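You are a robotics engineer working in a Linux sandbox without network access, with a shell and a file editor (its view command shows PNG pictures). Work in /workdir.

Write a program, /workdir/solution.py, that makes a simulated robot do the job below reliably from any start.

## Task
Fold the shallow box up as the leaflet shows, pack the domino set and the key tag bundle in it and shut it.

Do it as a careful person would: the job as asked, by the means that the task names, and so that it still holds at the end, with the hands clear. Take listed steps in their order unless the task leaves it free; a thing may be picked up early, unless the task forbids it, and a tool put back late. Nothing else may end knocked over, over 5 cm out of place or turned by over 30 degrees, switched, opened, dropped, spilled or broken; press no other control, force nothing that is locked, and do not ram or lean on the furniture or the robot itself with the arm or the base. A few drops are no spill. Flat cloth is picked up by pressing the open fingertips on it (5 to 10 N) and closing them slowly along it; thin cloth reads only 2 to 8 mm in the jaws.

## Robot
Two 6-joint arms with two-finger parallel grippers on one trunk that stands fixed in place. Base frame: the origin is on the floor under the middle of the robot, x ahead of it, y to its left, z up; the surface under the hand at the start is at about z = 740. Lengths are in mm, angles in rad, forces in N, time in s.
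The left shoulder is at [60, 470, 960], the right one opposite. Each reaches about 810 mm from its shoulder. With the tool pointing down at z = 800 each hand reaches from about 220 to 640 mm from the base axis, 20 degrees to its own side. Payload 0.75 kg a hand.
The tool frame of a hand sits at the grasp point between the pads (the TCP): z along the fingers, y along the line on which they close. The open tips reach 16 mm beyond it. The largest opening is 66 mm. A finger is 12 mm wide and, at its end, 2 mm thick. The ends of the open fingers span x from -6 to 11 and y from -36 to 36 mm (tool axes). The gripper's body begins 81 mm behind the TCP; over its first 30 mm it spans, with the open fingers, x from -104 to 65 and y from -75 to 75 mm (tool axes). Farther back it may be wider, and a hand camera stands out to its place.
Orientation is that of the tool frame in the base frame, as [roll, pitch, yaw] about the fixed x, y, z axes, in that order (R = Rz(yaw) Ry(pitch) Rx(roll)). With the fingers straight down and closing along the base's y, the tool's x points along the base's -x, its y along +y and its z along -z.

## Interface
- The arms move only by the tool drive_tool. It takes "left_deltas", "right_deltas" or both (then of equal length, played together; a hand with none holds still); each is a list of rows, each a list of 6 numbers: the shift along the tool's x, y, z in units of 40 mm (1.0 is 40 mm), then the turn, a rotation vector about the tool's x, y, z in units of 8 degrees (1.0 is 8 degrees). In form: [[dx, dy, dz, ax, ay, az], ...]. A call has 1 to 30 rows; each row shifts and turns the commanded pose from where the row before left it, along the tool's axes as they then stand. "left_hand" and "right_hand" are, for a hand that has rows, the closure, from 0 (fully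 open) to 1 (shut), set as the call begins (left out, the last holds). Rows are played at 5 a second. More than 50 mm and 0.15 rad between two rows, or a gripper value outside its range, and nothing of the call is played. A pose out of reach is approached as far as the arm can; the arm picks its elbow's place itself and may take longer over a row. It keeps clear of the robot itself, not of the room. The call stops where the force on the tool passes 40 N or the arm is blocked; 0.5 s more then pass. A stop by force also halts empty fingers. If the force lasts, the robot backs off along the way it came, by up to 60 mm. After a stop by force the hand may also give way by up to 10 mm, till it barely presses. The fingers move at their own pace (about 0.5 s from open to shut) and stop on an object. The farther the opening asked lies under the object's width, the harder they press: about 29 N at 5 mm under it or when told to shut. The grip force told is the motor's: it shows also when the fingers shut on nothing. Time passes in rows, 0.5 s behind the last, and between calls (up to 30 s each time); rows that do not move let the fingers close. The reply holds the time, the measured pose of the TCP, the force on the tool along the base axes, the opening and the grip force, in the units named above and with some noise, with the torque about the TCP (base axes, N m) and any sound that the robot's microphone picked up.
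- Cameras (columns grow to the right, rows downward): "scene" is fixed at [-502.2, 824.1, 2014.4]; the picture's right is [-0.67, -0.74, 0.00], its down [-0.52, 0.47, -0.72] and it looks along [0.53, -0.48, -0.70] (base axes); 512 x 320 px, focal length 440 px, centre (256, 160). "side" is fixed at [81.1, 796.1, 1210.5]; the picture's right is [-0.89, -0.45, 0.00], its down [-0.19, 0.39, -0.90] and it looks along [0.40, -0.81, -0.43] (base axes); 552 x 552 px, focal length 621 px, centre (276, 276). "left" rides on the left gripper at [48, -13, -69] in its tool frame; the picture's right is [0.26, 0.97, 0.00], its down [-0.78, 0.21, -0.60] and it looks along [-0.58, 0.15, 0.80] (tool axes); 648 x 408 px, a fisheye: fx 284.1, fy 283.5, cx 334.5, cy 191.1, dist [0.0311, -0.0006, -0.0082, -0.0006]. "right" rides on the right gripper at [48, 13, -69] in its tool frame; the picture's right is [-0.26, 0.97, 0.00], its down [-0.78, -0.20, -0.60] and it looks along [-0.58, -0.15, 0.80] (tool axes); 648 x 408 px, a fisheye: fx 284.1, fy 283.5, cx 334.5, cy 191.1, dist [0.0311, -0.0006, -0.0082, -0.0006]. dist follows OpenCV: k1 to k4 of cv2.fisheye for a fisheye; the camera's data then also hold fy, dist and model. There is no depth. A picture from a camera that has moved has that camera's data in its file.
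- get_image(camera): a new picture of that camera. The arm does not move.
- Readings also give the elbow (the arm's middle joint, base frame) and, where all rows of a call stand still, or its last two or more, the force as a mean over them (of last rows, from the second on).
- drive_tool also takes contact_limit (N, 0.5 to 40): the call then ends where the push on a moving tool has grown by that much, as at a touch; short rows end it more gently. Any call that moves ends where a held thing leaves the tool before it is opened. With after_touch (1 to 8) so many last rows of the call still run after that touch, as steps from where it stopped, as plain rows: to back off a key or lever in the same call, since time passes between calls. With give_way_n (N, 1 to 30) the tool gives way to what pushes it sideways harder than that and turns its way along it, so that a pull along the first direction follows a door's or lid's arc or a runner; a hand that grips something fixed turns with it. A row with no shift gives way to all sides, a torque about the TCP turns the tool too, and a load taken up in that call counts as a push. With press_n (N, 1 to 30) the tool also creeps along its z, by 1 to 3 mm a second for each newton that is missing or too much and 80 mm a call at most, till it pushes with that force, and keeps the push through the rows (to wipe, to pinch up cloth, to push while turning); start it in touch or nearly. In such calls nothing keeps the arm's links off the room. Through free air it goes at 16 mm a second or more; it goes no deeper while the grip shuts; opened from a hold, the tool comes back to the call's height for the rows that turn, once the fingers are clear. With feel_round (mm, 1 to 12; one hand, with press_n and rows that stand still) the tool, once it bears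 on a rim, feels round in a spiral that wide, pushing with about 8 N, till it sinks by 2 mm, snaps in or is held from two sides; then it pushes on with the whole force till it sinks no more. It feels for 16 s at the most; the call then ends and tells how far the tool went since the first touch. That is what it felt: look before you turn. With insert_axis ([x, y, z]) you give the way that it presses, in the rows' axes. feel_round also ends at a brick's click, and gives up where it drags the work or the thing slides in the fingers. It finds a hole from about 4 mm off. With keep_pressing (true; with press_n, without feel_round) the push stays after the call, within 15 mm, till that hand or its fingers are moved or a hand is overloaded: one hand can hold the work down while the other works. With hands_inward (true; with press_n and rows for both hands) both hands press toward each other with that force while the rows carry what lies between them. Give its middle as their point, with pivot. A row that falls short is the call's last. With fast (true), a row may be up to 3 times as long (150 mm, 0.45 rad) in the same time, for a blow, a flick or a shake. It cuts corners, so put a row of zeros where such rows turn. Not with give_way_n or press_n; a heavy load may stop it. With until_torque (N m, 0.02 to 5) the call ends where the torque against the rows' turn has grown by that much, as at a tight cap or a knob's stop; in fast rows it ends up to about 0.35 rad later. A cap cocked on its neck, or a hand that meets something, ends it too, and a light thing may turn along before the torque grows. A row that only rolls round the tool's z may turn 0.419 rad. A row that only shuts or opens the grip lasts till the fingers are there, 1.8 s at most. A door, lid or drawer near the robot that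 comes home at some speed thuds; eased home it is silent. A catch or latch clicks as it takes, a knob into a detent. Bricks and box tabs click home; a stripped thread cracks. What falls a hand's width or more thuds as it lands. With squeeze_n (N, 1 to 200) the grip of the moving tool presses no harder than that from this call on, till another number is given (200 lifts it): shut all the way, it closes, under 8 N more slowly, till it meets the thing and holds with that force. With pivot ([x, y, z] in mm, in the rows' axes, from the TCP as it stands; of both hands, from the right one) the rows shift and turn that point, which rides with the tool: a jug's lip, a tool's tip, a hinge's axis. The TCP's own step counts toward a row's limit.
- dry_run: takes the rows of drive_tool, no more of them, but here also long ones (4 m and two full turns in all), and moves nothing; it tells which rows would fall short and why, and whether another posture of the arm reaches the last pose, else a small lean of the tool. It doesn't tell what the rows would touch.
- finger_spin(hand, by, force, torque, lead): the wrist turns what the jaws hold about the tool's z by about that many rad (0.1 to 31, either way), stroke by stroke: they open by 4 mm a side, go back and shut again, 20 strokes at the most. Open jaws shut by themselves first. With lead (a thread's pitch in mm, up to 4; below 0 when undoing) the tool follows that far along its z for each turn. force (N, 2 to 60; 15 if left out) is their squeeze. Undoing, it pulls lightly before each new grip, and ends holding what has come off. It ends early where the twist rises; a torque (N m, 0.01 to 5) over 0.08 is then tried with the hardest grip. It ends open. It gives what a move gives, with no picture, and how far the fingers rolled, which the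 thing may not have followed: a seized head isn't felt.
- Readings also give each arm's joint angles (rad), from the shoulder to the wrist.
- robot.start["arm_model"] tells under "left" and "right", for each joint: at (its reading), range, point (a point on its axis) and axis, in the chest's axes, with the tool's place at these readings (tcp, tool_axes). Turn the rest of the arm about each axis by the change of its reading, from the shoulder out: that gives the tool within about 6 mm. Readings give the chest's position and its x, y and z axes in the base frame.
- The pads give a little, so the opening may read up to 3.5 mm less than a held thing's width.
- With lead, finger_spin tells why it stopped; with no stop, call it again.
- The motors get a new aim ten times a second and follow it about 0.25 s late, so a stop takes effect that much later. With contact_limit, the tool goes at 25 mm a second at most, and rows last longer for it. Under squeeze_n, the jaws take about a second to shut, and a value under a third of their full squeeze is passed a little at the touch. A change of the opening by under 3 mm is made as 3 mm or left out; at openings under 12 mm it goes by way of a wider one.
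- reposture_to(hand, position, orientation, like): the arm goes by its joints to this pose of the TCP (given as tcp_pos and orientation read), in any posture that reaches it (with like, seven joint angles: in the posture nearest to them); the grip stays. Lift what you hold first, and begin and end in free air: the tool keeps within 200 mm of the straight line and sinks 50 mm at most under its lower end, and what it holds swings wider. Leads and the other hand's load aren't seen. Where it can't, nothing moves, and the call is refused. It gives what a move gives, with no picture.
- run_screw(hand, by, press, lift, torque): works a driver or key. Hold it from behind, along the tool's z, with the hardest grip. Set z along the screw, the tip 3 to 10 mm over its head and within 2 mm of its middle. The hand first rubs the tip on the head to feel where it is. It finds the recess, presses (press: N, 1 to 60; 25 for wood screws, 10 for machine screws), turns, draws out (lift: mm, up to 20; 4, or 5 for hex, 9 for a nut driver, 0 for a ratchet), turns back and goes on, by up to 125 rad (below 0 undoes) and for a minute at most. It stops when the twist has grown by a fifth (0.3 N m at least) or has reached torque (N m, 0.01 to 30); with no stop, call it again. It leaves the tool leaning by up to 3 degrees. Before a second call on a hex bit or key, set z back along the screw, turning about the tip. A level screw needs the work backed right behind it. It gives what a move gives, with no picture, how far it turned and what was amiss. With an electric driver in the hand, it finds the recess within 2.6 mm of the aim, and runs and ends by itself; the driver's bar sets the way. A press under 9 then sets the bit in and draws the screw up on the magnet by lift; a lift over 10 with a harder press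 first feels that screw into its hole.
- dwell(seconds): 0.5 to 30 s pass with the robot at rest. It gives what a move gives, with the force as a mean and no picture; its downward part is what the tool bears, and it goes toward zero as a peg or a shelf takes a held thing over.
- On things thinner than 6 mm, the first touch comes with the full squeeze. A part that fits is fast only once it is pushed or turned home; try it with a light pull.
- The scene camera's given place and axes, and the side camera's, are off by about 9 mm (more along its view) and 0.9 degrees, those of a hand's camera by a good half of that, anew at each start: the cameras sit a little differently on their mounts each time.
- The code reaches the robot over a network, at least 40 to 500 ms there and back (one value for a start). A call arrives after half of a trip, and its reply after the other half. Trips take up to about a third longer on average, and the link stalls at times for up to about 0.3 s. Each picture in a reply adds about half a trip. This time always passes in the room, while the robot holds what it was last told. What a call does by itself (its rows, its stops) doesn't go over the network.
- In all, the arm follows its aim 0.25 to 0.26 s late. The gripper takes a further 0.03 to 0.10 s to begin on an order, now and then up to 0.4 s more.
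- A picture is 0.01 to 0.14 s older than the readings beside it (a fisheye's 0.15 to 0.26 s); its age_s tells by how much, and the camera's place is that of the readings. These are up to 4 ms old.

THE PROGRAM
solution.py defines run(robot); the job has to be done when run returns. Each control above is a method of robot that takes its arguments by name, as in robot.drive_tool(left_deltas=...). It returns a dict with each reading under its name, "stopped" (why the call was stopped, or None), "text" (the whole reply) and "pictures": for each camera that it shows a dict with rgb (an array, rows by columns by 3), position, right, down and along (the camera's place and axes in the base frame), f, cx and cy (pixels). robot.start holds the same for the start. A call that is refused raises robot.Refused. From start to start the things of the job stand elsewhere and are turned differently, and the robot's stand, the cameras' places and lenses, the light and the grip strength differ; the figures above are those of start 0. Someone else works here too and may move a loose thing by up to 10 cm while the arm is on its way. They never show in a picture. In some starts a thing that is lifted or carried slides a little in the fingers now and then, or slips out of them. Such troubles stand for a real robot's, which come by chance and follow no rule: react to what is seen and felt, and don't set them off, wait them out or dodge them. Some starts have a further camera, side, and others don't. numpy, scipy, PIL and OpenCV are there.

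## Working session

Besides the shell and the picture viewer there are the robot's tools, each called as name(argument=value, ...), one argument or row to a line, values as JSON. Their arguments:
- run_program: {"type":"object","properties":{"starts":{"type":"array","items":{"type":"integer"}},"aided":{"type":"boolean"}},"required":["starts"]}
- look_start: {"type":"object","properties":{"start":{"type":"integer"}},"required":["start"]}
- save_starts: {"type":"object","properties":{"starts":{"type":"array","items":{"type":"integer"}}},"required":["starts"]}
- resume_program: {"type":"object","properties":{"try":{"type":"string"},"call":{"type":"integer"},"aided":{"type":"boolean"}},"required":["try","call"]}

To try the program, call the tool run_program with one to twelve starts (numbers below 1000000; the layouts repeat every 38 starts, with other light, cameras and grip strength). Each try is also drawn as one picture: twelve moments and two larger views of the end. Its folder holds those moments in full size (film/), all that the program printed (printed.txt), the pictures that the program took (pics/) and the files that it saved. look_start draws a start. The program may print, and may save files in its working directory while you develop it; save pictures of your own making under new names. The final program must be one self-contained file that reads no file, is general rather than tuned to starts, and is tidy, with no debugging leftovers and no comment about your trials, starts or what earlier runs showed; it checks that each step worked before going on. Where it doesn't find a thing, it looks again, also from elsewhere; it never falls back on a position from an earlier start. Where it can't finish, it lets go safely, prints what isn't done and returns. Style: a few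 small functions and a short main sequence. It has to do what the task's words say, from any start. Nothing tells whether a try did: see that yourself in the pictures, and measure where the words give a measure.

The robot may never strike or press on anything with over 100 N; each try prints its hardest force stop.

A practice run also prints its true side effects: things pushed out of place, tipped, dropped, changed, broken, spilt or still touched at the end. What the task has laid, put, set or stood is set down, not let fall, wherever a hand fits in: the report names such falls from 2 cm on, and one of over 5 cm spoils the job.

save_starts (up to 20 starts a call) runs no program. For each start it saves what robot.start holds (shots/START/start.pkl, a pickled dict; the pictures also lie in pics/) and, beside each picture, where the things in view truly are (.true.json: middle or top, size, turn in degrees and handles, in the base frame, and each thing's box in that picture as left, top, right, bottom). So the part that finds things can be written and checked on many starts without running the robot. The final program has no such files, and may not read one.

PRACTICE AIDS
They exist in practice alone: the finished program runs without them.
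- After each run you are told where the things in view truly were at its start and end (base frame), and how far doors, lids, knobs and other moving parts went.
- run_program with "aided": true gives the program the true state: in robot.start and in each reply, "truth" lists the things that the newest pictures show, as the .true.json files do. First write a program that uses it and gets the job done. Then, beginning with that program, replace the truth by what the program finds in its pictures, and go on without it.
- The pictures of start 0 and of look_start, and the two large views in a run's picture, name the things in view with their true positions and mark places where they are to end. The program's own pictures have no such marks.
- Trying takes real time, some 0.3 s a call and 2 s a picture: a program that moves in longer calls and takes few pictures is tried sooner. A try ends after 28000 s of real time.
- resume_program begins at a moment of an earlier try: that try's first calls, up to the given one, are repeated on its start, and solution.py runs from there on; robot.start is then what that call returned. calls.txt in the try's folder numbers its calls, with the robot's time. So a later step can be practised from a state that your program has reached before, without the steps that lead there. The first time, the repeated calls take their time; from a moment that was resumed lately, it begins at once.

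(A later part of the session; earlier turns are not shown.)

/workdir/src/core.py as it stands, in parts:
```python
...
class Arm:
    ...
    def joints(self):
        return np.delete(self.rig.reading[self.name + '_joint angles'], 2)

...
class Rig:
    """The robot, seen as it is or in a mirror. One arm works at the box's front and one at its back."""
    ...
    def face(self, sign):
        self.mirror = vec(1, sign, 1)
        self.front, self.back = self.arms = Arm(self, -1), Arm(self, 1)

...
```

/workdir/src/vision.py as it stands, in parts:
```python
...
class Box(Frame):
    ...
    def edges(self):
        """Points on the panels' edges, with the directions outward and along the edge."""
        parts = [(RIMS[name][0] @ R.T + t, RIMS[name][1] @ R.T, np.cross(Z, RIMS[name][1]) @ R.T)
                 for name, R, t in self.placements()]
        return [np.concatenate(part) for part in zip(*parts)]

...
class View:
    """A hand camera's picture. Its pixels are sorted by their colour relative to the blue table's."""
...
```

```bash
cd /workdir; cat dev/ops1.py
```

```text
def hold(b,h,u,v,az,tilt=35,f=21,yaw=None):
    b.tag='hold'; R=ori(az,tilt,az if yaw is None else yaw); p=A(u,v,3); at=A(2.5-6*np.clip(R[2,0]*5,-1,1),0,16)
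    b.go(**{h:[W(p+[0,0,75],R,at),W(p+[0,0,8])]},grip={h:0},turn=8,squeeze_n=200); b.go(**{h:[W(p),W(p,F=[0,0,-f])]},step=4,hold=1)
def unhold(b,h,up=70):
    p=b.want(h); b.go(**{h:[W(p),W(p+[0,0,up])]})
class Flap:
    def __init__(s,H,o,L,yaw):
        s.H=A(*H,1.5); s.o=np.array(o,float); s.L=L; s.a=np.cross(o,Z); s.R0=ori(0,0,yaw); s.sg=np.sign(s.R0[:,1]@o)
    def R(s,f): return rv(s.a*rad(f))@s.R0
    def d(s,t): return np.cos(rad(t))*s.o+np.sin(rad(t))*Z
    def pt(s,r,t,n=0): return s.H+r*s.d(t)+n*s.d(t-90)
def prise(b,h,f,top=44,look=None):
    b.tag='prise'; w0=min(66,f.L+16); w=f.L-1; at=lambda w:tip(-f.sg*(w/2+1)); P=A(0,0,-19); p=f.pt(-8,0,-1.5); t=-5.4*58/w0
    b.go(**{h:[W(p+[0,0,70],f.R(t),at(w0)),W(p+[0,0,9])]},grip={h:w0},turn=8,squeeze_n=200); b.go(**{h:[W(p+2*Z),W(p+2*Z,F=P)]},step=4,hold=1); C=[]
    for i in range(12 if b.r else 0):
        cop=-1000*b.torque(h)@f.a/b.force(h)[2]; C.append(round(cop))
        if cop>5: break
        t+=.45; b.go(**{h:W(p+2*Z*max(0,1-i/4),f.R(t),F=P)})
    d0=b.here(h,at(w0))[2]-b.here(h,tip(f.sg*(w0/2+1)))[2]; p=f.pt(-2,0,-1.5)
    b.go(**{h:W(p,f.R(t),at(w),P)},grip={h:f.L-3.5},squeeze_n=22,hold=4); w=b.width(h); q=b.here(h,at(w)); d1=q[2]-b.here(h,tip(f.sg*(w/2+1)))[2]
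    if b.r: print(C,round(t,1),round(d0,1),round(d1,1),'w-L',round(w-f.L,1),b.last[h+'_grip_force'],(q-p).round(1),b.force(h).round())
    p[:2]=q[:2]; b.go(**{h:W(p,f.R(top),at(w),P)},grip={h:f.L-9},squeeze_n=10,turn=2.5)
    if b.r: print('   w-L',round(b.width(h)-f.L,1),b.last[h+'_grip_force'])
    b.go(**{h:[W(p,at=at(w0),F=P*.6),W(p,f.R(5),F=P*.6),W(p),W(p+[0,0,70])]},grip={h:w0},squeeze_n=200,turn=7)
def sweep(b,h,f,t0,t1,yaw,push=12,tilt=8,look=None,over=0):
    b.tag='sweep'; R0=ori(0,0,yaw); at=A(8 if R0[:,0]@f.o<0 else -5,0,16)
    def at_angle(t):
        R=rv(f.a*rad(-tilt*np.clip((150-t)/60,0,1)))@R0; face=rv(f.a*rad(10))@R[:,2]
        tau=(22+t)*(1 if t1>140 else .5); extra=-push*np.clip((t-t1+22)/22,0,1)*Z; d=np.interp(t,[0,30,110,140],[8,11,9,3-over])
        if t<100-tilt: return W(f.pt(f.L,t,1.5)+d*face,R,at,tau/f.L*f.d(t+90)-3*np.cos(rad(t))*f.d(t))
        return W(f.pt(f.L-d,t,1.5),R,at,tau/(f.L-d)*f.d(t+90)+extra)
    x=at_angle(t0); p=x.p; p[2]=max(p[2],6); s=p+8*f.o
    b.go(**{h:[W(s+[0,0,65],x.R,at),W(s+[0,0,12])]},grip={h:0},turn=8)
    b.go(**{h:[W(s),W(p)]+[at_angle(t) for t in np.linspace(t0+6,t1,int((t1-t0)/6))]},step=8,hold=1)
    if look: b.look(f'swept',look,[h])
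    x=at_angle(t1); b.wait(10)
    if look: b.look(f'held',look,[h])
    b.go(**{h:[W(f.pt(f.L-6,t,1.5),F=(t-90)/20*f.d(t+90)) for t in np.linspace(t1-10,95,5)]+[W(f.pt(f.L-6,min(76,t1*.5),3)),W(f.pt(f.L+45,min(84,t1*.55),8))]})
def ear(b,h,s,e,yaw,top=150,look=None,side=90,r=36,lean=0,t0=-18):
    b.tag=f'ear{s}{e}'; R0=ori(-90*e,lean,yaw)
    def P(t,sd,hh=21,r=r):
        S=rv(V*s*rad(90-sd)); T=Rz(s*e*t); return W(A(s*76.5,e*78.2,1.5)+S@(T@A(0,e*r,0)+[0,0,hh]),S@T@R0,TIP)
    b.go(**{h:[P(t0,side,75),P(t0,side)]},grip={h:58},turn=8,squeeze_n=200)
    b.go(**{h:P(t0,side)},grip={h:0},hold=2)
    T=[t0,top]
    for a,c in zip(T,T[1:]):
        b.go(**{h:[P(t,91) for t in np.linspace(a,c,int((c-a)/8)+2)]},turn=8,hold=1)
        b.wait(8)
        if look: b.look(f'twist {c}',look,[h])
    b.go(**{h:[P(t,91) for t in np.linspace(top,90,9)]},turn=8); b.go(**{h:[P(90,91),P(90,91),P(90,91,80)]},grip={h:22})
def seat(b,h,f,R,w,N=5,look=None):
    b.tag='seat'; at=tip(f.sg*w/2); e=f.pt(f.L,0,1.5); n=-N*f.o
    b.go(**{h:[W(e+7*f.o+[0,0,70],R,at),W(e+7*f.o+[0,0,6])]},grip={h:w},turn=8,squeeze_n=200)
    b.go(**{h:[W(e+7*f.o,F=-2*Z),W(e+7*f.o-Z,F=-3*Z)]},step=3,hold=1); e[2]=np.clip(b.here(h)[2],-2,3)
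    if look: b.look('touch',look,[h])
    b.go(**{h:[W(e+3*f.o,F=-Z),W(e,F=n/2),W(e,F=n)]+[W(e+z*Z,F=n) for z in (.4,.8,1.2,1.6,2,2.4,2.8,2.8,1)]+[W(e,F=n-4*Z),W(e,F=n-7*Z)]},hold=1)
    if look: b.look('seated',look,[h])
    return e
def roll_pt(psi,r=35,wall=90):
    d=lambda t:A(0,-np.cos(rad(t)),np.sin(rad(t)))
    return A(0,-81.6,1.5)+49.9*d(wall)+6.9*d(wall+psi/2)+r*d(wall+psi)+1.5*d(wall+psi-90),d(wall+psi+90)

def raise_front(b,h,t0,psi0,w,look=None):
    f=Flap((0,-138.4),-V,47.1,0)
    def E(t,w=0):
        psi=min(psi0+.67*(t-t0),psi0+27); p,n=roll_pt(psi,47.1,t); tilt=np.interp(t+psi,[15,88,132],[-30,-25,0]); d=np.interp(t-t0,[0,30,90],[6,12,16]) if t0==0 else 15; k=np.clip((t+psi-tilt-117)/10,0,1)
        edge=p+d*f.R(tilt+27)[:,2]+2*f.R(tilt)[:,1]*f.sg; deep=roll_pt(psi,47.1-d,t)[0]-2*n
        return W(edge+k*(deep-edge),f.R(tilt),tip(-f.sg*w/2),(.5+t/60)*f.d(t+90)-2*np.cos(rad(t))*f.d(t))
    b.tag='wall'; p=E(0).p; b.go(**{h:[W(p+[0,-8,70],f.R(-30),TIP),W(p+[0,-8,10])]},grip={h:0},turn=8); b.go(**{h:[W(p-8*V),E(0)]},step=5)
    b.go(**{h:[E(t) for t in np.arange(3,61,3)]})
    b.go(**{h:[E(t,w) for t in np.arange(63,91,3)]},grip={h:w})
def front_pt(a,psi,r,wall=90):
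    d=lambda t:A(0,-np.cos(rad(t)),np.sin(rad(t)))
    return A(0,-81.6,1.5)+49.9*d(wall)+6.9*d(wall+a)+r*d(wall+psi)+1.5*d(wall+psi-90)
def roll(b,h,look=None):
    f=Flap((0,-138.4),-V,47.1,0); L=lambda t:look and b.look(t,look,[h]); w=20; inner,outer=tip(-f.sg*w/2),tip(f.sg*w/2); n=lambda psi:f.d(psi+180)
    raise_front(b,h,0,15,w); L('wall 90')
    b.go(**{h:[W(front_pt(16,t,32),f.R(-25*(t-45)/20),inner,4*n(t)) for t in (50,55,60,65)]},hold=1); L('both')
    for a,psi,tilt,F in ((20,65,-33,(5,-11)),(45,90,-22,(4,-11)),(70,115,-10,(2,-9)),(92,132,0,(1,-7))):
        b.go(**{h:W(front_pt(a,psi,11),f.R(tilt),outer,(0,*F))},step=3,turn=4,hold=1); L(f'a {a}')
    b.wait(8); L('held'); b.go(**{h:[W(front_pt(60,95,11)),W([0,-85,110])]},step=12); L('rest')

def tuck(b,h,look=None):
    b.tag='tuck'; f=Flap((0,-81.6),-V,49.9,0); L=lambda t:look and b.look(t,look,[h]); inner,outer=lambda w:tip(-f.sg*w/2),lambda w:tip(f.sg*w/2)
    p=f.pt(40,40,5); b.go(**{h:[W(p+[0,-55,65],f.R(-40),outer(66)),W(p)]},grip={h:66},turn=8,squeeze_n=200)
    b.go(**{h:[W(f.pt(40,t,1.5),F=max(0,t-50)/10*f.d(t+90)) for t in range(45,91,9)]},hold=1); L('wall')
    p=f.pt(40,90,1.5)
    for w,tilt,z,F in ((55,-40,41,0),(45,-32,41,0),(42,-14,37,-2),(38,0,32,-2),(33,0,20,-4),(33,0,5,-3)):
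        b.go(**{h:W([0,-83.1,z],f.R(tilt),outer(w),(0,1,F))},grip={h:w},turn=4,step=5,hold=1)
        if w<35: L(f'w {w}')
    b.go(**{h:W([0,-78.5,5],None,TIP)},grip={h:0},step=6,hold=3); L('pinch')
    b.go(**{h:W([0,-78.5,5],F=-4*Z)},grip={h:11},hold=3); L('ease')
    b.go(**{h:[W([0,-78.5,6]),W([0,-78.5,6]),W([0,-78,100])]},grip={h:40}); L('rest')
def push_ear(b,h,s,R,look=None):
    b.tag=f'back ear{s}'; at=A(2.5,0,2); H=A(76.5*s,78.2,49); d=lambda t:A(-s*np.sin(rad(t)),np.cos(rad(t)),0)
    P=lambda t,F,r=36:W(H+r*d(t)-10*d(t+90),R,at,F*d(t+90))
    p=P(-66,0).p; b.go(**{h:[W(p+60*Z,R,at),W(p)]},grip={h:0},turn=8)
    b.go(**{h:[P(t,np.clip((t+50)/25,0,2)) for t in range(-56,165,10)]+[P(166,3)]},hold=1); b.wait(9)
    if look: b.look('held',look,[h])
    b.go(**{h:[P(t,(t-90)/35) for t in range(150,80,-15)]+[W(P(85,0).p+70*Z)]})
def clamp(b,h):
    b.tag='clamp'; b.go(**{h:[W([0,-78,110],ori(0,0,0),TIP),W([0,-78,28])]},grip={h:30},turn=8); b.go(**{h:W([0,-78,28])},grip={h:0},hold=3); b.go(**{h:W([0,-78,28],F=-10*Z)})
def unclamp(b,h):
    b.go(**{h:W([0,-78,28])},grip={h:30},hold=2); b.go(**{h:W([0,-78,110])})
def pack(b,h,c,yaw,width,v):
    b.tag='pack'; p=(A(*c[:2],740)-b.O)@b.B; yaw=(yaw-np.degrees(np.arctan2(b.B[1,0],b.B[0,0]))+90)%180-90
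    b.go(**{h:[W(b.want(h)*[1,1,0]+120*Z),W(p+120*Z,ori(0,0,yaw),TIP),W(p+12*Z)]},grip={h:66},turn=8,hold=1); b.go(**{h:W(p+12*Z)},grip={h:0},squeeze_n=200,hold=3); w=b.width(h)
    b.go(**{h:[W(p+110*Z),W([0,v,110],ori(0,0,0)),W([0,v,40])]},turn=8); b.go(**{h:W([0,v,14])},step=6,hold=1); b.look('down','side',[h])
    b.go(**{h:W([0,v,14])},grip={h:w+7},hold=2); b.go(**{h:W([0,v,110])})
def lift_lid(b,h,look=None):
    b.tag='lift lid'; f=Flap((0,81.6),V,203,0); L=lambda t:look and b.look(t,look,[h]); P=lambda t,r=18,lead=0:W(f.pt(203,t)+r*f.d(t+103),f.R(t+13+lead),TIP)
    b.go(**{h:[P(0,100),P(0)]},grip={h:30},turn=8); b.go(**{h:P(0)},grip={h:0},hold=2); L('pinch')
    b.go(**{h:[P(t,lead=min(t/3,5)) for t in range(4,41,4)]}); b.wait(6); L('lifted')
    b.go(**{h:[P(t,lead=3) for t in (35,30,26)]}); b.go(**{h:[P(26),P(26),P(26,70)]},grip={h:30}); L('rest')
def shut(b,h,g,look=None):
    b.tag='shut'; f=Flap((0,81.6),V,203,90); L=lambda t:look and b.look(t,look,[h]); R=f.R(-42); face=f.R(-42+16)[:,2]; at=A(-5,0,16) if R[:,0]@V>0 else A(8,0,16)
    def E(t):
        d=np.interp(t,[7,50,70],[20,22,35]); k=np.clip((t-60)/10,0,1); edge=f.pt(202,t)+d*face; deep=f.pt(202-d,t,1.5)
        return W(edge+k*(deep-edge),R,at,1.3*f.d(t+90)-1.0*np.cos(rad(t))*f.d(t))
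    p=E(7).p; b.go(**{h:[W(b.want(h)+[0,40,10]),W(p+[0,40,60],R,at),W(p+[0,15,0])]},grip={h:0},turn=8)
    b.go(**{h:[E(t) for t in range(7,32,3)]}); L('31'); b.go(**{h:[E(t) for t in range(33,61,3)]}); L('60'); b.go(**{h:[E(t) for t in range(63,91,3)]}); L('90')
    lid=Flap((0,81.6),V,153,90); lid.H=A(0,81.6,51.7); P=lambda t,F=1.8:W(lid.pt(117,90+t,1.5),R,at,F*lid.d(180+t*.6+36))
    b.go(**{h:[P(t) for t in range(5,26,5)]}); b.wait(6); L('25'); unclamp(b,g); b.go(**{g:W([0,-200,120])}); L('free')
    for a in (45,65,80,90):
        b.go(**{h:[P(t) for t in range(a-10,a+1,5)]},hold=1); L(f'lid {a}')
    b.go(**{h:P(90,12)},hold=2); L('press'); b.wait(8); L('held')
    b.go(**{h:[P(90,0),W(P(90).p+20*Z)]},step=4); L('up'); b.go(**{h:W(P(90).p+[0,100,150])}); L('rest')
def close_lid(b,h,g):
    f=Flap((0,81.6),V,203,0); L=lambda t,*hs:b.look(t,'side',hs or [h]); P=lambda t,phi=66,r=18,lead=0:W(f.pt(203,t)+r*f.d(t+phi+lead),f.R(t+phi-90+lead),TIP)
    b.go(**{h:[P(0,r=100),P(0)]},grip={h:36},turn=8); b.go(**{h:P(0)},grip={h:0},hold=2); L('pinch')
    b.go(**{h:[P(t,lead=t/8) for t in range(4,49,4)]}); b.wait(6); L('lifted')
    b.go(**{h:[P(t,lead=t/8) for t in (40,33,27,20,14)]}); b.go(**{h:[P(14,lead=2),P(14,lead=2),P(14,r=70,lead=2)]},grip={h:30}); L('rest')
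    f=Flap((0,81.6),V,203,90); R=f.R(-42); face=f.R(-42+16)[:,2]; at=A(-5,0,16) if R[:,0]@V>0 else A(8,0,16)
    def E(t):
        d=np.interp(t,[7,50,70],[20,22,35]); k=np.clip((t-60)/10,0,1); edge=f.pt(202,t)+d*face; deep=f.pt(202-d,t,1.5)
        return W(edge+k*(deep-edge),R,at,.7*f.d(t+90)-1.0*np.cos(rad(t))*f.d(t))
    p=E(12).p; b.go(**{h:[W(b.want(h)+[0,40,10]),W(p+[0,50,60],R,at),W(p+[0,35,0])]},grip={h:0},turn=8)
    b.go(**{h:[E(t) for t in range(12,61,3)]}); L('60')
    b.go(**{g:W([0,-78,28])},grip={g:30},hold=2); b.go(**{g:[W([0,-78,70]),W([0,-125,70],ori(90,30,0))]})
    b.go(**{g:[W([0,-110,20]),W([0,-87,20])]},grip={g:0})
    b.go(**{h:[E(t) for t in range(63,91,3)]})
    lid=Flap((0,81.6),V,152.8,0); lid.H=A(0,81.6,51.7); P=lambda t,r=117,F=.7:W(lid.pt(r,90+t,1.5),R,at,F*117/r*lid.d(180+t*.6+20))
    b.go(**{h:[P(t) for t in range(5,26,5)]+[P(t,117-(t-25)*1.3) for t in range(30,66,5)]}); b.go(**{g:[W([0,-135,30]),W([0,-140,110])]}); L('65')
    w=58; upper,lower=(tip(s*lid.sg*w/2) for s in (1,-1))
    def cup(eps,phi,out=0,dv=0):
        C=lid.pt(152.8,180-eps); p2=C+24*lid.d(180-eps+phi)+(1.5+out)*lid.d(90-eps+phi)
        dep=(lid.pt(0,180-eps,1.5)-p2)@lid.d(90-eps); tilt=np.degrees(np.arcsin(dep/w))-eps
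        return W(p2+dv*V,lid.R(tilt),lower,-.4*Z)
    x=cup(20,64,out=8)
    b.go(**{g:[W(x.p+[0,0,35],x.R,lower),x]},grip={g:w}); L('cup',h,g)
    b.go(**{h:[W(P(65,65).p+[0,10,20]),W([0,105,70]),W([0,100,32]),W([0,85,32])]}); L('back',h,g)
    b.go(**{h:W([0,84,32],F=-1.8*V),g:[cup(20,75,dv=1),cup(19,92,dv=3),cup(18,106,dv=5)]},step=3,hold=1); dv=5
    for i in range(6 if b.r else 0):
        e=b.here(h)[1]-83.1+cup(18,106).p[1]-b.here(g)[1]; L(f'push {e:.1f}',h,g)
        if e<1.2: break
        dv+=1.5*e; b.go(**{g:cup(18,106,dv=dv)},step=3,hold=1)
    b.go(**{g:[cup(14,106,dv=dv),cup(11,105,dv=dv)]},step=3,hold=1); L('in',h,g)
    b.go(**{h:W([0,84,32],F=-.5*V),g:W(lid.pt(124,170,1.5),None,upper,-.5*Z)},step=4); L('free',h,g)
    b.go(**{g:[W(lid.pt(124,180,1.5),F=-2*Z),W(lid.pt(124,180,1.5),F=-9*Z)]},step=4,hold=2); L('press',g); b.wait(8); L('held',g)
    b.go(**{h:[W([0,95,35]),W([0,200,150])],g:[W(lid.pt(124,180,8)),W([0,-60,120]),W([0,-150,150])]}); L('rest'); b.wait(20); L('end')
```

```bash
cd /workdir; cat dev/lib2.py; echo ------; cat dev/e22.py; echo ------; cat dev/e29.py; echo ------; cat dev/e35.py
```

```text
import numpy as np, pickle, os, time
from scipy.spatial import cKDTree
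rad=np.radians
A=lambda *v:np.array(v,float)
def rv(v): return Rot.from_rotvec(v).as_matrix()
def lg(R): return Rot.from_matrix(R).as_rotvec()
def Rz(a): return rv([0,0,rad(a)])
DOWN=np.diag([-1.,1,-1]); U,V,Z=np.eye(3)
def ori(az=0,tilt=0,yaw=0):
    a=rad(az); return rv(rad(tilt)*np.array([np.sin(a),-np.cos(a),0]))@Rz(yaw)@DOWN
KP=np.array([46,300,280,25,200,15]); FRIC=np.array([2.6,12.8,6.5,3.5,3.8,2])/1000
def sag(h,q):
    t,R,o,ax=fk(h,q); lev=lambda j,p:np.cross(p-o[j],[0,0,-1])@ax[j]
    g=lambda j:(0.75*lev(j,o[3]+R[:,2]*90)+(j<3)*0.7*lev(j,(o[2]+o[3])/2)+(j<2)*0.8*lev(j,(o[1]+o[2])/2))*0.0098
    return np.array([0,-.0032*g(1),-.0022*g(2),0,0,0])
class W:
    def __init__(s,p,R=None,at=None,F=(0,0,0)): s.p=np.array(p,float); s.R=R; s.at=at; s.F=np.array(F,float)
TIP=A(2.5,0,16)
def tip(y): return A(2.5,y,16)
_n=np.linspace(0,1,9); _G=np.array([(a,b,c) for a in _n for b in _n for c in _n if (a in(0,1))+(b in(0,1))+(c in(0,1))>=1])
def _box(*r): r=np.array(r,float); return r[:,0]+_G*(r[:,1]-r[:,0])
_R=np.linspace(0,1,17)
def hull(h,w):
    f=_G[:,2:]; P={}
    fin=_box((-6,11),(0,2),(16,16))*f+(1-f)*_box((-22,23),(0,33),(-64,-64)); fin=np.r_[fin,_box((-20,20),(0,33),(-83,-64))[::3]]+[0,w/2,0]
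    return dict(fin=np.r_[fin,fin*[1,-1,1]],rail=np.r_[_box((-20,16),(-75,0),(-100,-81)),_box((-20,16),(0,75),(-100,-81))],d405=_box((-107,-30),(-21,21),(-123,-95)),fish=_box((25,63),A(-10,10)-13*SIDE[h],(-90,-62)),motor=_box((-25,30),(-28,28),(-215,-100)))
def body(h,q,w):
    t,R,o,_=fk(h,q); P={k:t+v@R.T for k,v in hull(h,w).items()}
    P['arm']=np.concatenate([np.linspace(o[2],o[3],25)+d*25 for d in np.r_[np.eye(3),-np.eye(3)]]); return P
class Bot:
    def __init__(s,robot):
        s.r=robot; s.last=robot and robot.start; s.log=[]; s.n=0; s.cmd={}; s.des={}; s.sg={}; s.F={}; s.at={}; s.q={}; s.v={}; s.w={'left':66,'right':66}
        s.dq={'left':rad([.2,.2,-.2,-1.1,.4,-2.6]),'right':rad([0,-.1,0,.7,-.8,-2.7])}; s.O=A(0,0,740); s.B=np.eye(3); s.tag=''; s.fail=0
    KEEP=('cmd','des','sg','F','at','q','v','w','O','B')
    def place(s,x,y,yaw): s.O=A(x,y,740); s.B=Rz(yaw)
    def meas(s,h): return fk(h,joints(s.last,h)+s.dq[h])[:2] if s.r else s.des[h]
    def here(s,h,at=None):
        p,R=s.meas(h); return (p+R@(s.at[h] if at is None else at)-s.O)@s.B
    def want(s,h):
        p,R=s.des[h]; return (p+R@s.at[h]-s.O)@s.B
    def force(s,h): return np.array(s.last[h+'_force'])@s.B if s.r else A(0,0,0)
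    def torque(s,h): return np.array(s.last[h+'_ft_torque'])@s.B if s.r else A(0,0,0)
    def width(s,h): return s.last[h+'_width'] if s.r else s.w[h]
    def jump(s,h,w):
        at=TIP if w.at is None else np.array(w.at); R=s.B@w.R; p=s.O+s.B@w.p-R@at; q=ik(h,p,R); assert q is not None,(s.tag,h,p)
        qm=q-s.dq[h]; pc,Rc=fk(h,qm+sag(h,q))[:2]; assert (qm>QLO).all() and (qm<QHI).all(),(s.tag,h,qm)
        if s.r: s.last=s.r.reposture_to(hand=h,position=pc.tolist(),orientation=Rot.from_matrix(Rc).as_euler('xyz').tolist(),like=np.insert(qm,2,0).tolist())
        s.cmd[h]=(pc,Rc); s.des[h]=(p,R); s.sg[h]=np.zeros(6); s.F[h]=np.zeros(3); s.at[h]=at; s.q[h]=s.v[h]=q; s.rec()
    def check(s,Q):
        n=max(len(v) for v in Q.values()); worst={}
        def note(k,d,lim,x=''):
            if d<lim and d<worst.get(k,(1e9,))[0]: worst[k]=(round(float(d),2 if abs(d)<1 else 0),x)
        for i in sorted({*range(0,n,2),n-1}):
            q={h:Q[h][i] if h in Q else s.q[h] for h in s.q}; P={h:body(h,q[h],s.w[h]) for h in q}
            for h in Q:
                note(h[0]+' reach',606-np.linalg.norm(np.subtract(*fk(h,q[h])[2][[3,0]])),10); note(h[0]+' joint',min((q[h]-QLO).min(),(QHI-q[h]).min()),.15,q[h].round(1)); note(h[0]+' wrist',abs(q[h][4]),.2)
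                for k,X in P[h].items():
                    note(h[0]+' plate',np.maximum(X[:,0]-182,X[:,2]-834).min(),10,k); note(h[0]+' leaflet',(615+.4*(X[:,2]-740)-X[:,0]).min(),0,k)
                    if k!='fin': note(h[0]+' table',X[:,2].min()-743,8,k)
            if len(P)==2 and np.linalg.norm(P['left']['rail'][0]-P['right']['rail'][0])<420:
                for k,X in P['left'].items():
                    T=cKDTree(X)
                    for k2,Y in P['right'].items(): note('hands',T.query(Y,distance_upper_bound=30)[0].min(),15,k+'-'+k2)
        if worst: print('!',s.tag,worst)
    def go(s,left=None,right=None,step=30,turn=6,hold=0,grip={},**kw):
        w={h:(list(v) if isinstance(v,list) else [v]) for h,v in(('left',left),('right',right)) if v is not None}
        m=max(len(v) for v in w.values()); n=np.ones(m,int); seg={}
        for h,v in w.items():
            v+=[v[-1]]*(m-len(v)); (p,R),F,at=s.des[h],s.F[h],s.at[h]; seg[h]=[]
            for i,x in enumerate(v):
                R1=R if x.R is None else s.B@x.R; at=at if x.at is None else np.array(x.at); a=p+R@at; t=lg(R.T@R1); b=s.O+s.B@x.p
                n[i]=max(n[i],np.ceil(np.linalg.norm(b-a)/step),np.ceil(np.degrees(np.linalg.norm(t))/turn))
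                seg[h].append((a,b,R,t,at,F,s.B@x.F)); p,R,F=b-R1@at,R1,s.B@x.F
            s.at[h]=at
        rows={}; Q={}
        for h in w:
            rows[h]=[s.cmd[h]]; q,sg=s.q[h],s.sg[h]; Q[h]=[]
            for (a,b,R0,t,at,F0,F1),k in zip(seg[h],n):
                for f in np.arange(1,k+1)/k:
                    R=R0@rv(t*f); x=a+(b-a)*f; p=x-R@at; F=F0+(F1-F0)*f; q1=ik(h,p,R,q)
                    assert q1 is not None and (q1>QLO).all() and (q1<QHI).all() and abs(q1-q).max()<.6,(s.tag,h,x.round(),R[:,2].round(2),q.round(2),q1)
                    q=q1; v=q+jac(h,q,x)[:3].T@F/1000/KP; sg=np.clip(sg+(v-s.v.get(h,v))/.002,-1,1); s.v[h]=v; Q[h].append(q)
                    rows[h].append(fk(h,v-s.dq[h]+sag(h,q)+sg*FRIC)[:2])
            s.cmd[h]=rows[h][-1]; s.q[h]=q; s.sg[h]=sg; s.des[h]=(p,R); s.F[h]=F
        s.w.update({h:max(g,0) for h,g in grip.items()})
        if not s.r: return s.check(Q)
        path={h:r[1:]+[r[-1]]*hold for h,r in rows.items()}; at={h:r[0] for h,r in rows.items()}
        while len(path[h]):
            D={h:[(R0.T@(p1-p0),lg(R0.T@R1)) for (p0,R0),(p1,R1) in zip([at[h]]+r,r)] for h,r in path.items()}
            K=np.max([[np.ceil(max(np.linalg.norm(d)/48,np.linalg.norm(t)/.145,.01)) for d,t in r] for r in D.values()],0).astype(int); n=(K.cumsum()<=30).sum()
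            a={h+'_deltas':[np.r_[rv(-t*j/k)@d/40/k,np.degrees(t)/8/k].tolist() for (d,t),k in zip(r[:n],K) for j in range(k)] for h,r in D.items()}
            s.last=s.r.drive_tool(**a,**{h+'_hand':1-g/66 for h,g in grip.items()},**kw); stop=s.last['stopped']; s.rec()
            assert 'out of reach' not in s.last['text'],s.last['text'][-400:]
            for l in s.last['text'].split('\n'):
                if 'sound' in l or 'click' in l: print('   SOUND',s.n,l[:150])
            if stop:
                print('STOP',s.n,s.tag,stop[:90])
                if 'left the tool' not in stop: raise SystemExit
                n=(K.cumsum()<int(stop.split()[3])).sum(); path={g:path.get(g,[s.cmd[g]]*len(path[h]))[n:] for g in s.cmd}
                at={g:fk(g,joints(s.last,g)+sag(g,s.q[g]))[:2] for g in s.cmd}
            else: at={h:r[n-1] for h,r in path.items()}; path={h:r[n:] for h,r in path.items()}
    def wait(s,t):
        if s.r: s.last=s.r.dwell(seconds=t); s.rec()
    def rec(s,**k):
        s.n+=1
        if s.r: s.log.append(dict(n=s.n,**{a:getattr(s,a).copy() for a in s.KEEP},r={k:v for k,v in s.last.items() if k not in('pictures','arm_model')},**k))
    def resume(s,run,n=None):
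        L=pickle.load(open(f'/workdir/runs/{run}/log.pkl','rb')); n=n or len(L); l=L[n-1]; s.last=l['r']
        for a in s.KEEP: setattr(s,a,l[a])
        s.log=[{}]*n; s.n=n
    def pic(s,cam,tag=''):
        r=s.r.get_image(camera=cam); s.rec(pic=r['pictures'][cam],cam=cam,tag=tag,truth=r.get('truth')); return r
    def save(s):
        if s.r: pickle.dump(s.log,open('log.pkl','wb'))
    def look(s,tag,cam='side',hs=(),sync=False):
        if not s.r: return {}
        r=s.pic(cam,tag); I=lambda v:str(np.round(v).astype(int).tolist()).replace(' ','')
        ab=lambda n:''.join(w[0] for w in n.split()[2:]).upper() if n!='shallow box lid' else 'lid'
        o={ab(t['name']):round(t['now']) for t in r['truth'] if 'now' in t}; b=[t for t in r['truth'] if t['name']=='shallow box']
        print(s.n,tag,*[f"{h[0]}{I(s.here(h))} e{I(s.here(h)-s.want(h))} F{I(s.force(h))} w{s.width(h):.0f}" for h in hs],*[f'{k}{v}' for k,v in sorted(o.items()) if abs(v)>1],f"box{I(b[0]['centre'])} {b[0]['yaw']:.0f} {b[0]['tilt']}" if b else '')
        if sync and b: s.place(*b[0]['centre'][:2],b[0]['yaw'])
        return o
np.set_printoptions(suppress=True,formatter={'float':lambda v:f'{v:g}'})
------
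def drag(b,h,x,y,yaw,grab=(0,0),R=None):
    b.tag='drag'; g=A(*grab,0); R=ori(-90*SIDE[h],30,-90*SIDE[h]) if R is None else R
    b.go(**{h:[W(g+[0,0,70],R,TIP),W(g+[0,0,10])]},grip={h:66},turn=8); b.go(**{h:[W(g+[0,0,3]),W(g+[0,0,3],F=[0,0,-10])]},step=4)
    b.place(x,y,yaw); b.go(**{h:W(g+[0,0,3],R,F=[0,0,-10])},step=10,turn=2,hold=1); b.go(**{h:[W(g+[0,0,3]),W(g+[0,0,70])]})
def run(robot):
    b=Bot(robot); b.place(425,19,-1.3)
    try:
        b.jump('left',W([0,180,150],ori(0,0,-90))); b.jump('right',W([0,-100,120],ori(90,30,90)))
        drag(b,'right',400,-85,0,(0,-40)); b.look('dragged',sync=True)
        for h,f in (('right',Flap((76.5,-58),U,49.8,90)),('right',Flap((-76.5,-58),-U,49.8,90)),('right',Flap((0,-138.4),-V,47.1,0)),('left',Flap((72,222),U,41.3,-90)),('left',Flap((-72,222),-U,41.3,-90)),('left',Flap((0,284.6),V,40.4,0))):
            prise(b,h,f); b.look('rest',sync=True)
    finally: b.save()
if __name__=='__main__': run(None)
------
def run(robot):
    b=Bot(robot); b.resume('035_start0',64)
    try:
        hold(b,'left',0,64,-90,40,yaw=0)
        for s in (1,-1):
            sweep(b,'right',Flap((76.5*s,-58),s*U,49.8,90),18,163,0,tilt=0 if s>0 else 8)
        b.look('rest',sync=True)
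        ear(b,'right',1,-1,90,152,side=94,t0=-25); ear(b,'right',-1,-1,-90,152,side=94,t0=-25); b.look('rest',sync=True)
        roll(b,'right','side'); tuck(b,'right','side')
    finally: b.save()
if __name__=='__main__': run(None)
------
def run(robot):
    b=Bot(robot); b.resume('051_start0',136)
    try:
        p=b.want('left'); b.go(left=[W(p),W(p+[0,30,60]),W([0,260,120],ori(0,0,0))]); 
        hold(b,'right',0,160,90,40,yaw=0)
        for s in (1,-1): sweep(b,'left',Flap((72*s,245),s*U,41.3,90),18,163,0,tilt=0 if s>0 else 8)
        b.look('rest',sync=True)
        b.jump('left',W([0,300,110],ori(0,0,90)))
        sweep(b,'left',Flap((0,284.6),V,40.4,0),17,108,90,tilt=20,push=0,look='side'); b.look('rest',sync=True)
        p=b.want('right'); b.go(right=[W(p),W(p+[0,-40,70]),W([0,-78,110],ori(0,0,0),TIP)],grip={'right':40})
        b.go(right=W([0,-78,25])); b.go(right=W([0,-78,25]),grip={'right':0},hold=3); b.go(right=W([0,-78,25],F=-10*Z))
        for s in (1,-1): push_ear(b,'left',s,ori(-55,18,90))
        b.look('rest',sync=True)
        b.go(left=W([0,200,150],ori(0,0,0)))
        b.place(400,-35,0); b.go(right=W([0,-78,25],ori(0,0,0),F=-2*Z),step=8,hold=1); unclamp(b,'right'); b.look('moved',sync=True)
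        pack(b,'right',(440,-317),-164,45,-24); b.go(right=W([0,-200,120]))
        pack(b,'left',(505,373),163,40,34); b.go(left=W([0,250,120])); b.look('packed',sync=True)
        clamp(b,'right'); close_lid(b,'left','right')
    finally: b.save()
if __name__=='__main__': run(None)
```

```bash
cd /workdir; ls runs/058_start12 runs/058_start30; cat runs/058_start12/printed.txt; cat runs/058_start30/printed.txt
cat > tools/nlib.py <<'EOF'
# offline access to the new program and its logs
import pickle, numpy as np, cv2, sys
src=''.join(open(f'/workdir/src/{n}.py').read() for n in ('core','vision','look','skills','main'))
exec(compile(src,'prog','exec'))
np.set_printoptions(suppress=True, linewidth=220, precision=2)
def dbg(*a,**k): pass
class FakeRobot:
    class Refused(Exception): pass
    def __init__(s,start): s.start=start
def load(run):
    d=pickle.load(open(f'/workdir/runs/{run}/log.pkl','rb')); rig=Rig(FakeRobot(d['start'])); rig.face(d['mirror'][1]); return d,rig
def views(d,rig):
    out=[]; last=d['start']
    for e in d['log']:
        if e['f']!='get_image': last=e['r']; continue
        if e['cam'] in('left','right'):
            arm=[a for a in rig.arms if a.name==e['cam']][0]
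            v=View(arm,np.delete(last[arm.name+'_joint angles'],2),e['pic']); v.n=e['n']; v.e=e; out.append(v)
    return out
def project(v,P,camera=None):
    (eye,axes),lens=camera or v.camera,v.lens
    x,y,z=np.moveaxis((P-eye)@axes,-1,0); r=np.hypot(x,y)+1e-9; a=np.minimum(np.arctan2(r,z),1.4); s=a*np.polyval([*lens['dist'][::-1],1],a**2)/r
    return np.stack([lens['f']*x*s+lens['cx'],lens['fy']*y*s+lens['cy']],-1)
def draw(v,box=None,camera=None,text=''):
    im=np.ascontiguousarray(v.lens['rgb'][...,::-1]).copy()
    if box is not None:
        for p in project(v,box.edges()[0][:,1],camera): cv2.circle(im,(int(p[0]*8),int(p[1]*8)),6,(0,0,255),-1,cv2.LINE_AA,3)
    cv2.putText(im,f'{v.n} {text}',(5,22),0,.7,(255,255,255),2); return im
def sheet(ims,path,cols=3,scale=1):
    ims=[cv2.resize(i,(int(648*scale),int(408*scale))) for i in ims]
    while len(ims)%cols: ims.append(ims[0]*0)
    cv2.imwrite(path,np.vstack([np.hstack(ims[i:i+cols]) for i in range(0,len(ims),cols)]))
EOF
cat > /tmp/a.py <<'EOF'
exec(open('/workdir/tools/nlib.py').read())
for run in ('058_start12','058_start30'):
    d,rig=load(run); vs=views(d,rig); print(run,len(vs),d['mirror'],[v.n for v in vs])
    sheet([draw(v) for v in vs[:20]],f'/workdir/v/{run}.png',5,.55)
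EOF
python /tmp/a.py
```

```text
runs/058_start12:
calls.txt
film
film.png
log.pkl
pics
printed.txt
solution.py

runs/058_start30:
calls.txt
film
film.png
log.pkl
pics
printed.txt
solution.py
FAILED 204 the cameras could not be calibrated on the blank
real 176
FAILED 210 the cameras could not be calibrated on the blank
real 163
058_start12 58 [ 1. -1.  1.] [9, 14, 17, 20, 23, 26, 29, 32, 35, 39, 42, 45, 48, 51, 54, 57, 60, 63, 67, 76, 81, 84, 87, 90, 93, 96, 99, 102, 106, 109, 112, 115, 118, 121, 124, 127, 130, 134, 143, 148, 151, 154, 157, 160, 163, 166, 169, 172, 176, 179, 182, 185, 188, 191, 194, 197, 200, 204]
058_start30 60 [1. 1. 1.] [9, 14, 17, 20, 23, 26, 29, 32, 36, 39, 42, 45, 48, 51, 54, 57, 60, 63, 66, 70, 79, 84, 87, 90, 93, 96, 99, 102, 106, 109, 112, 115, 118, 121, 124, 127, 130, 133, 136, 140, 149, 154, 157, 160, 163, 166, 169, 172, 176, 179, 182, 185, 188, 191, 194, 197, 200, 203, 206, 210]
```

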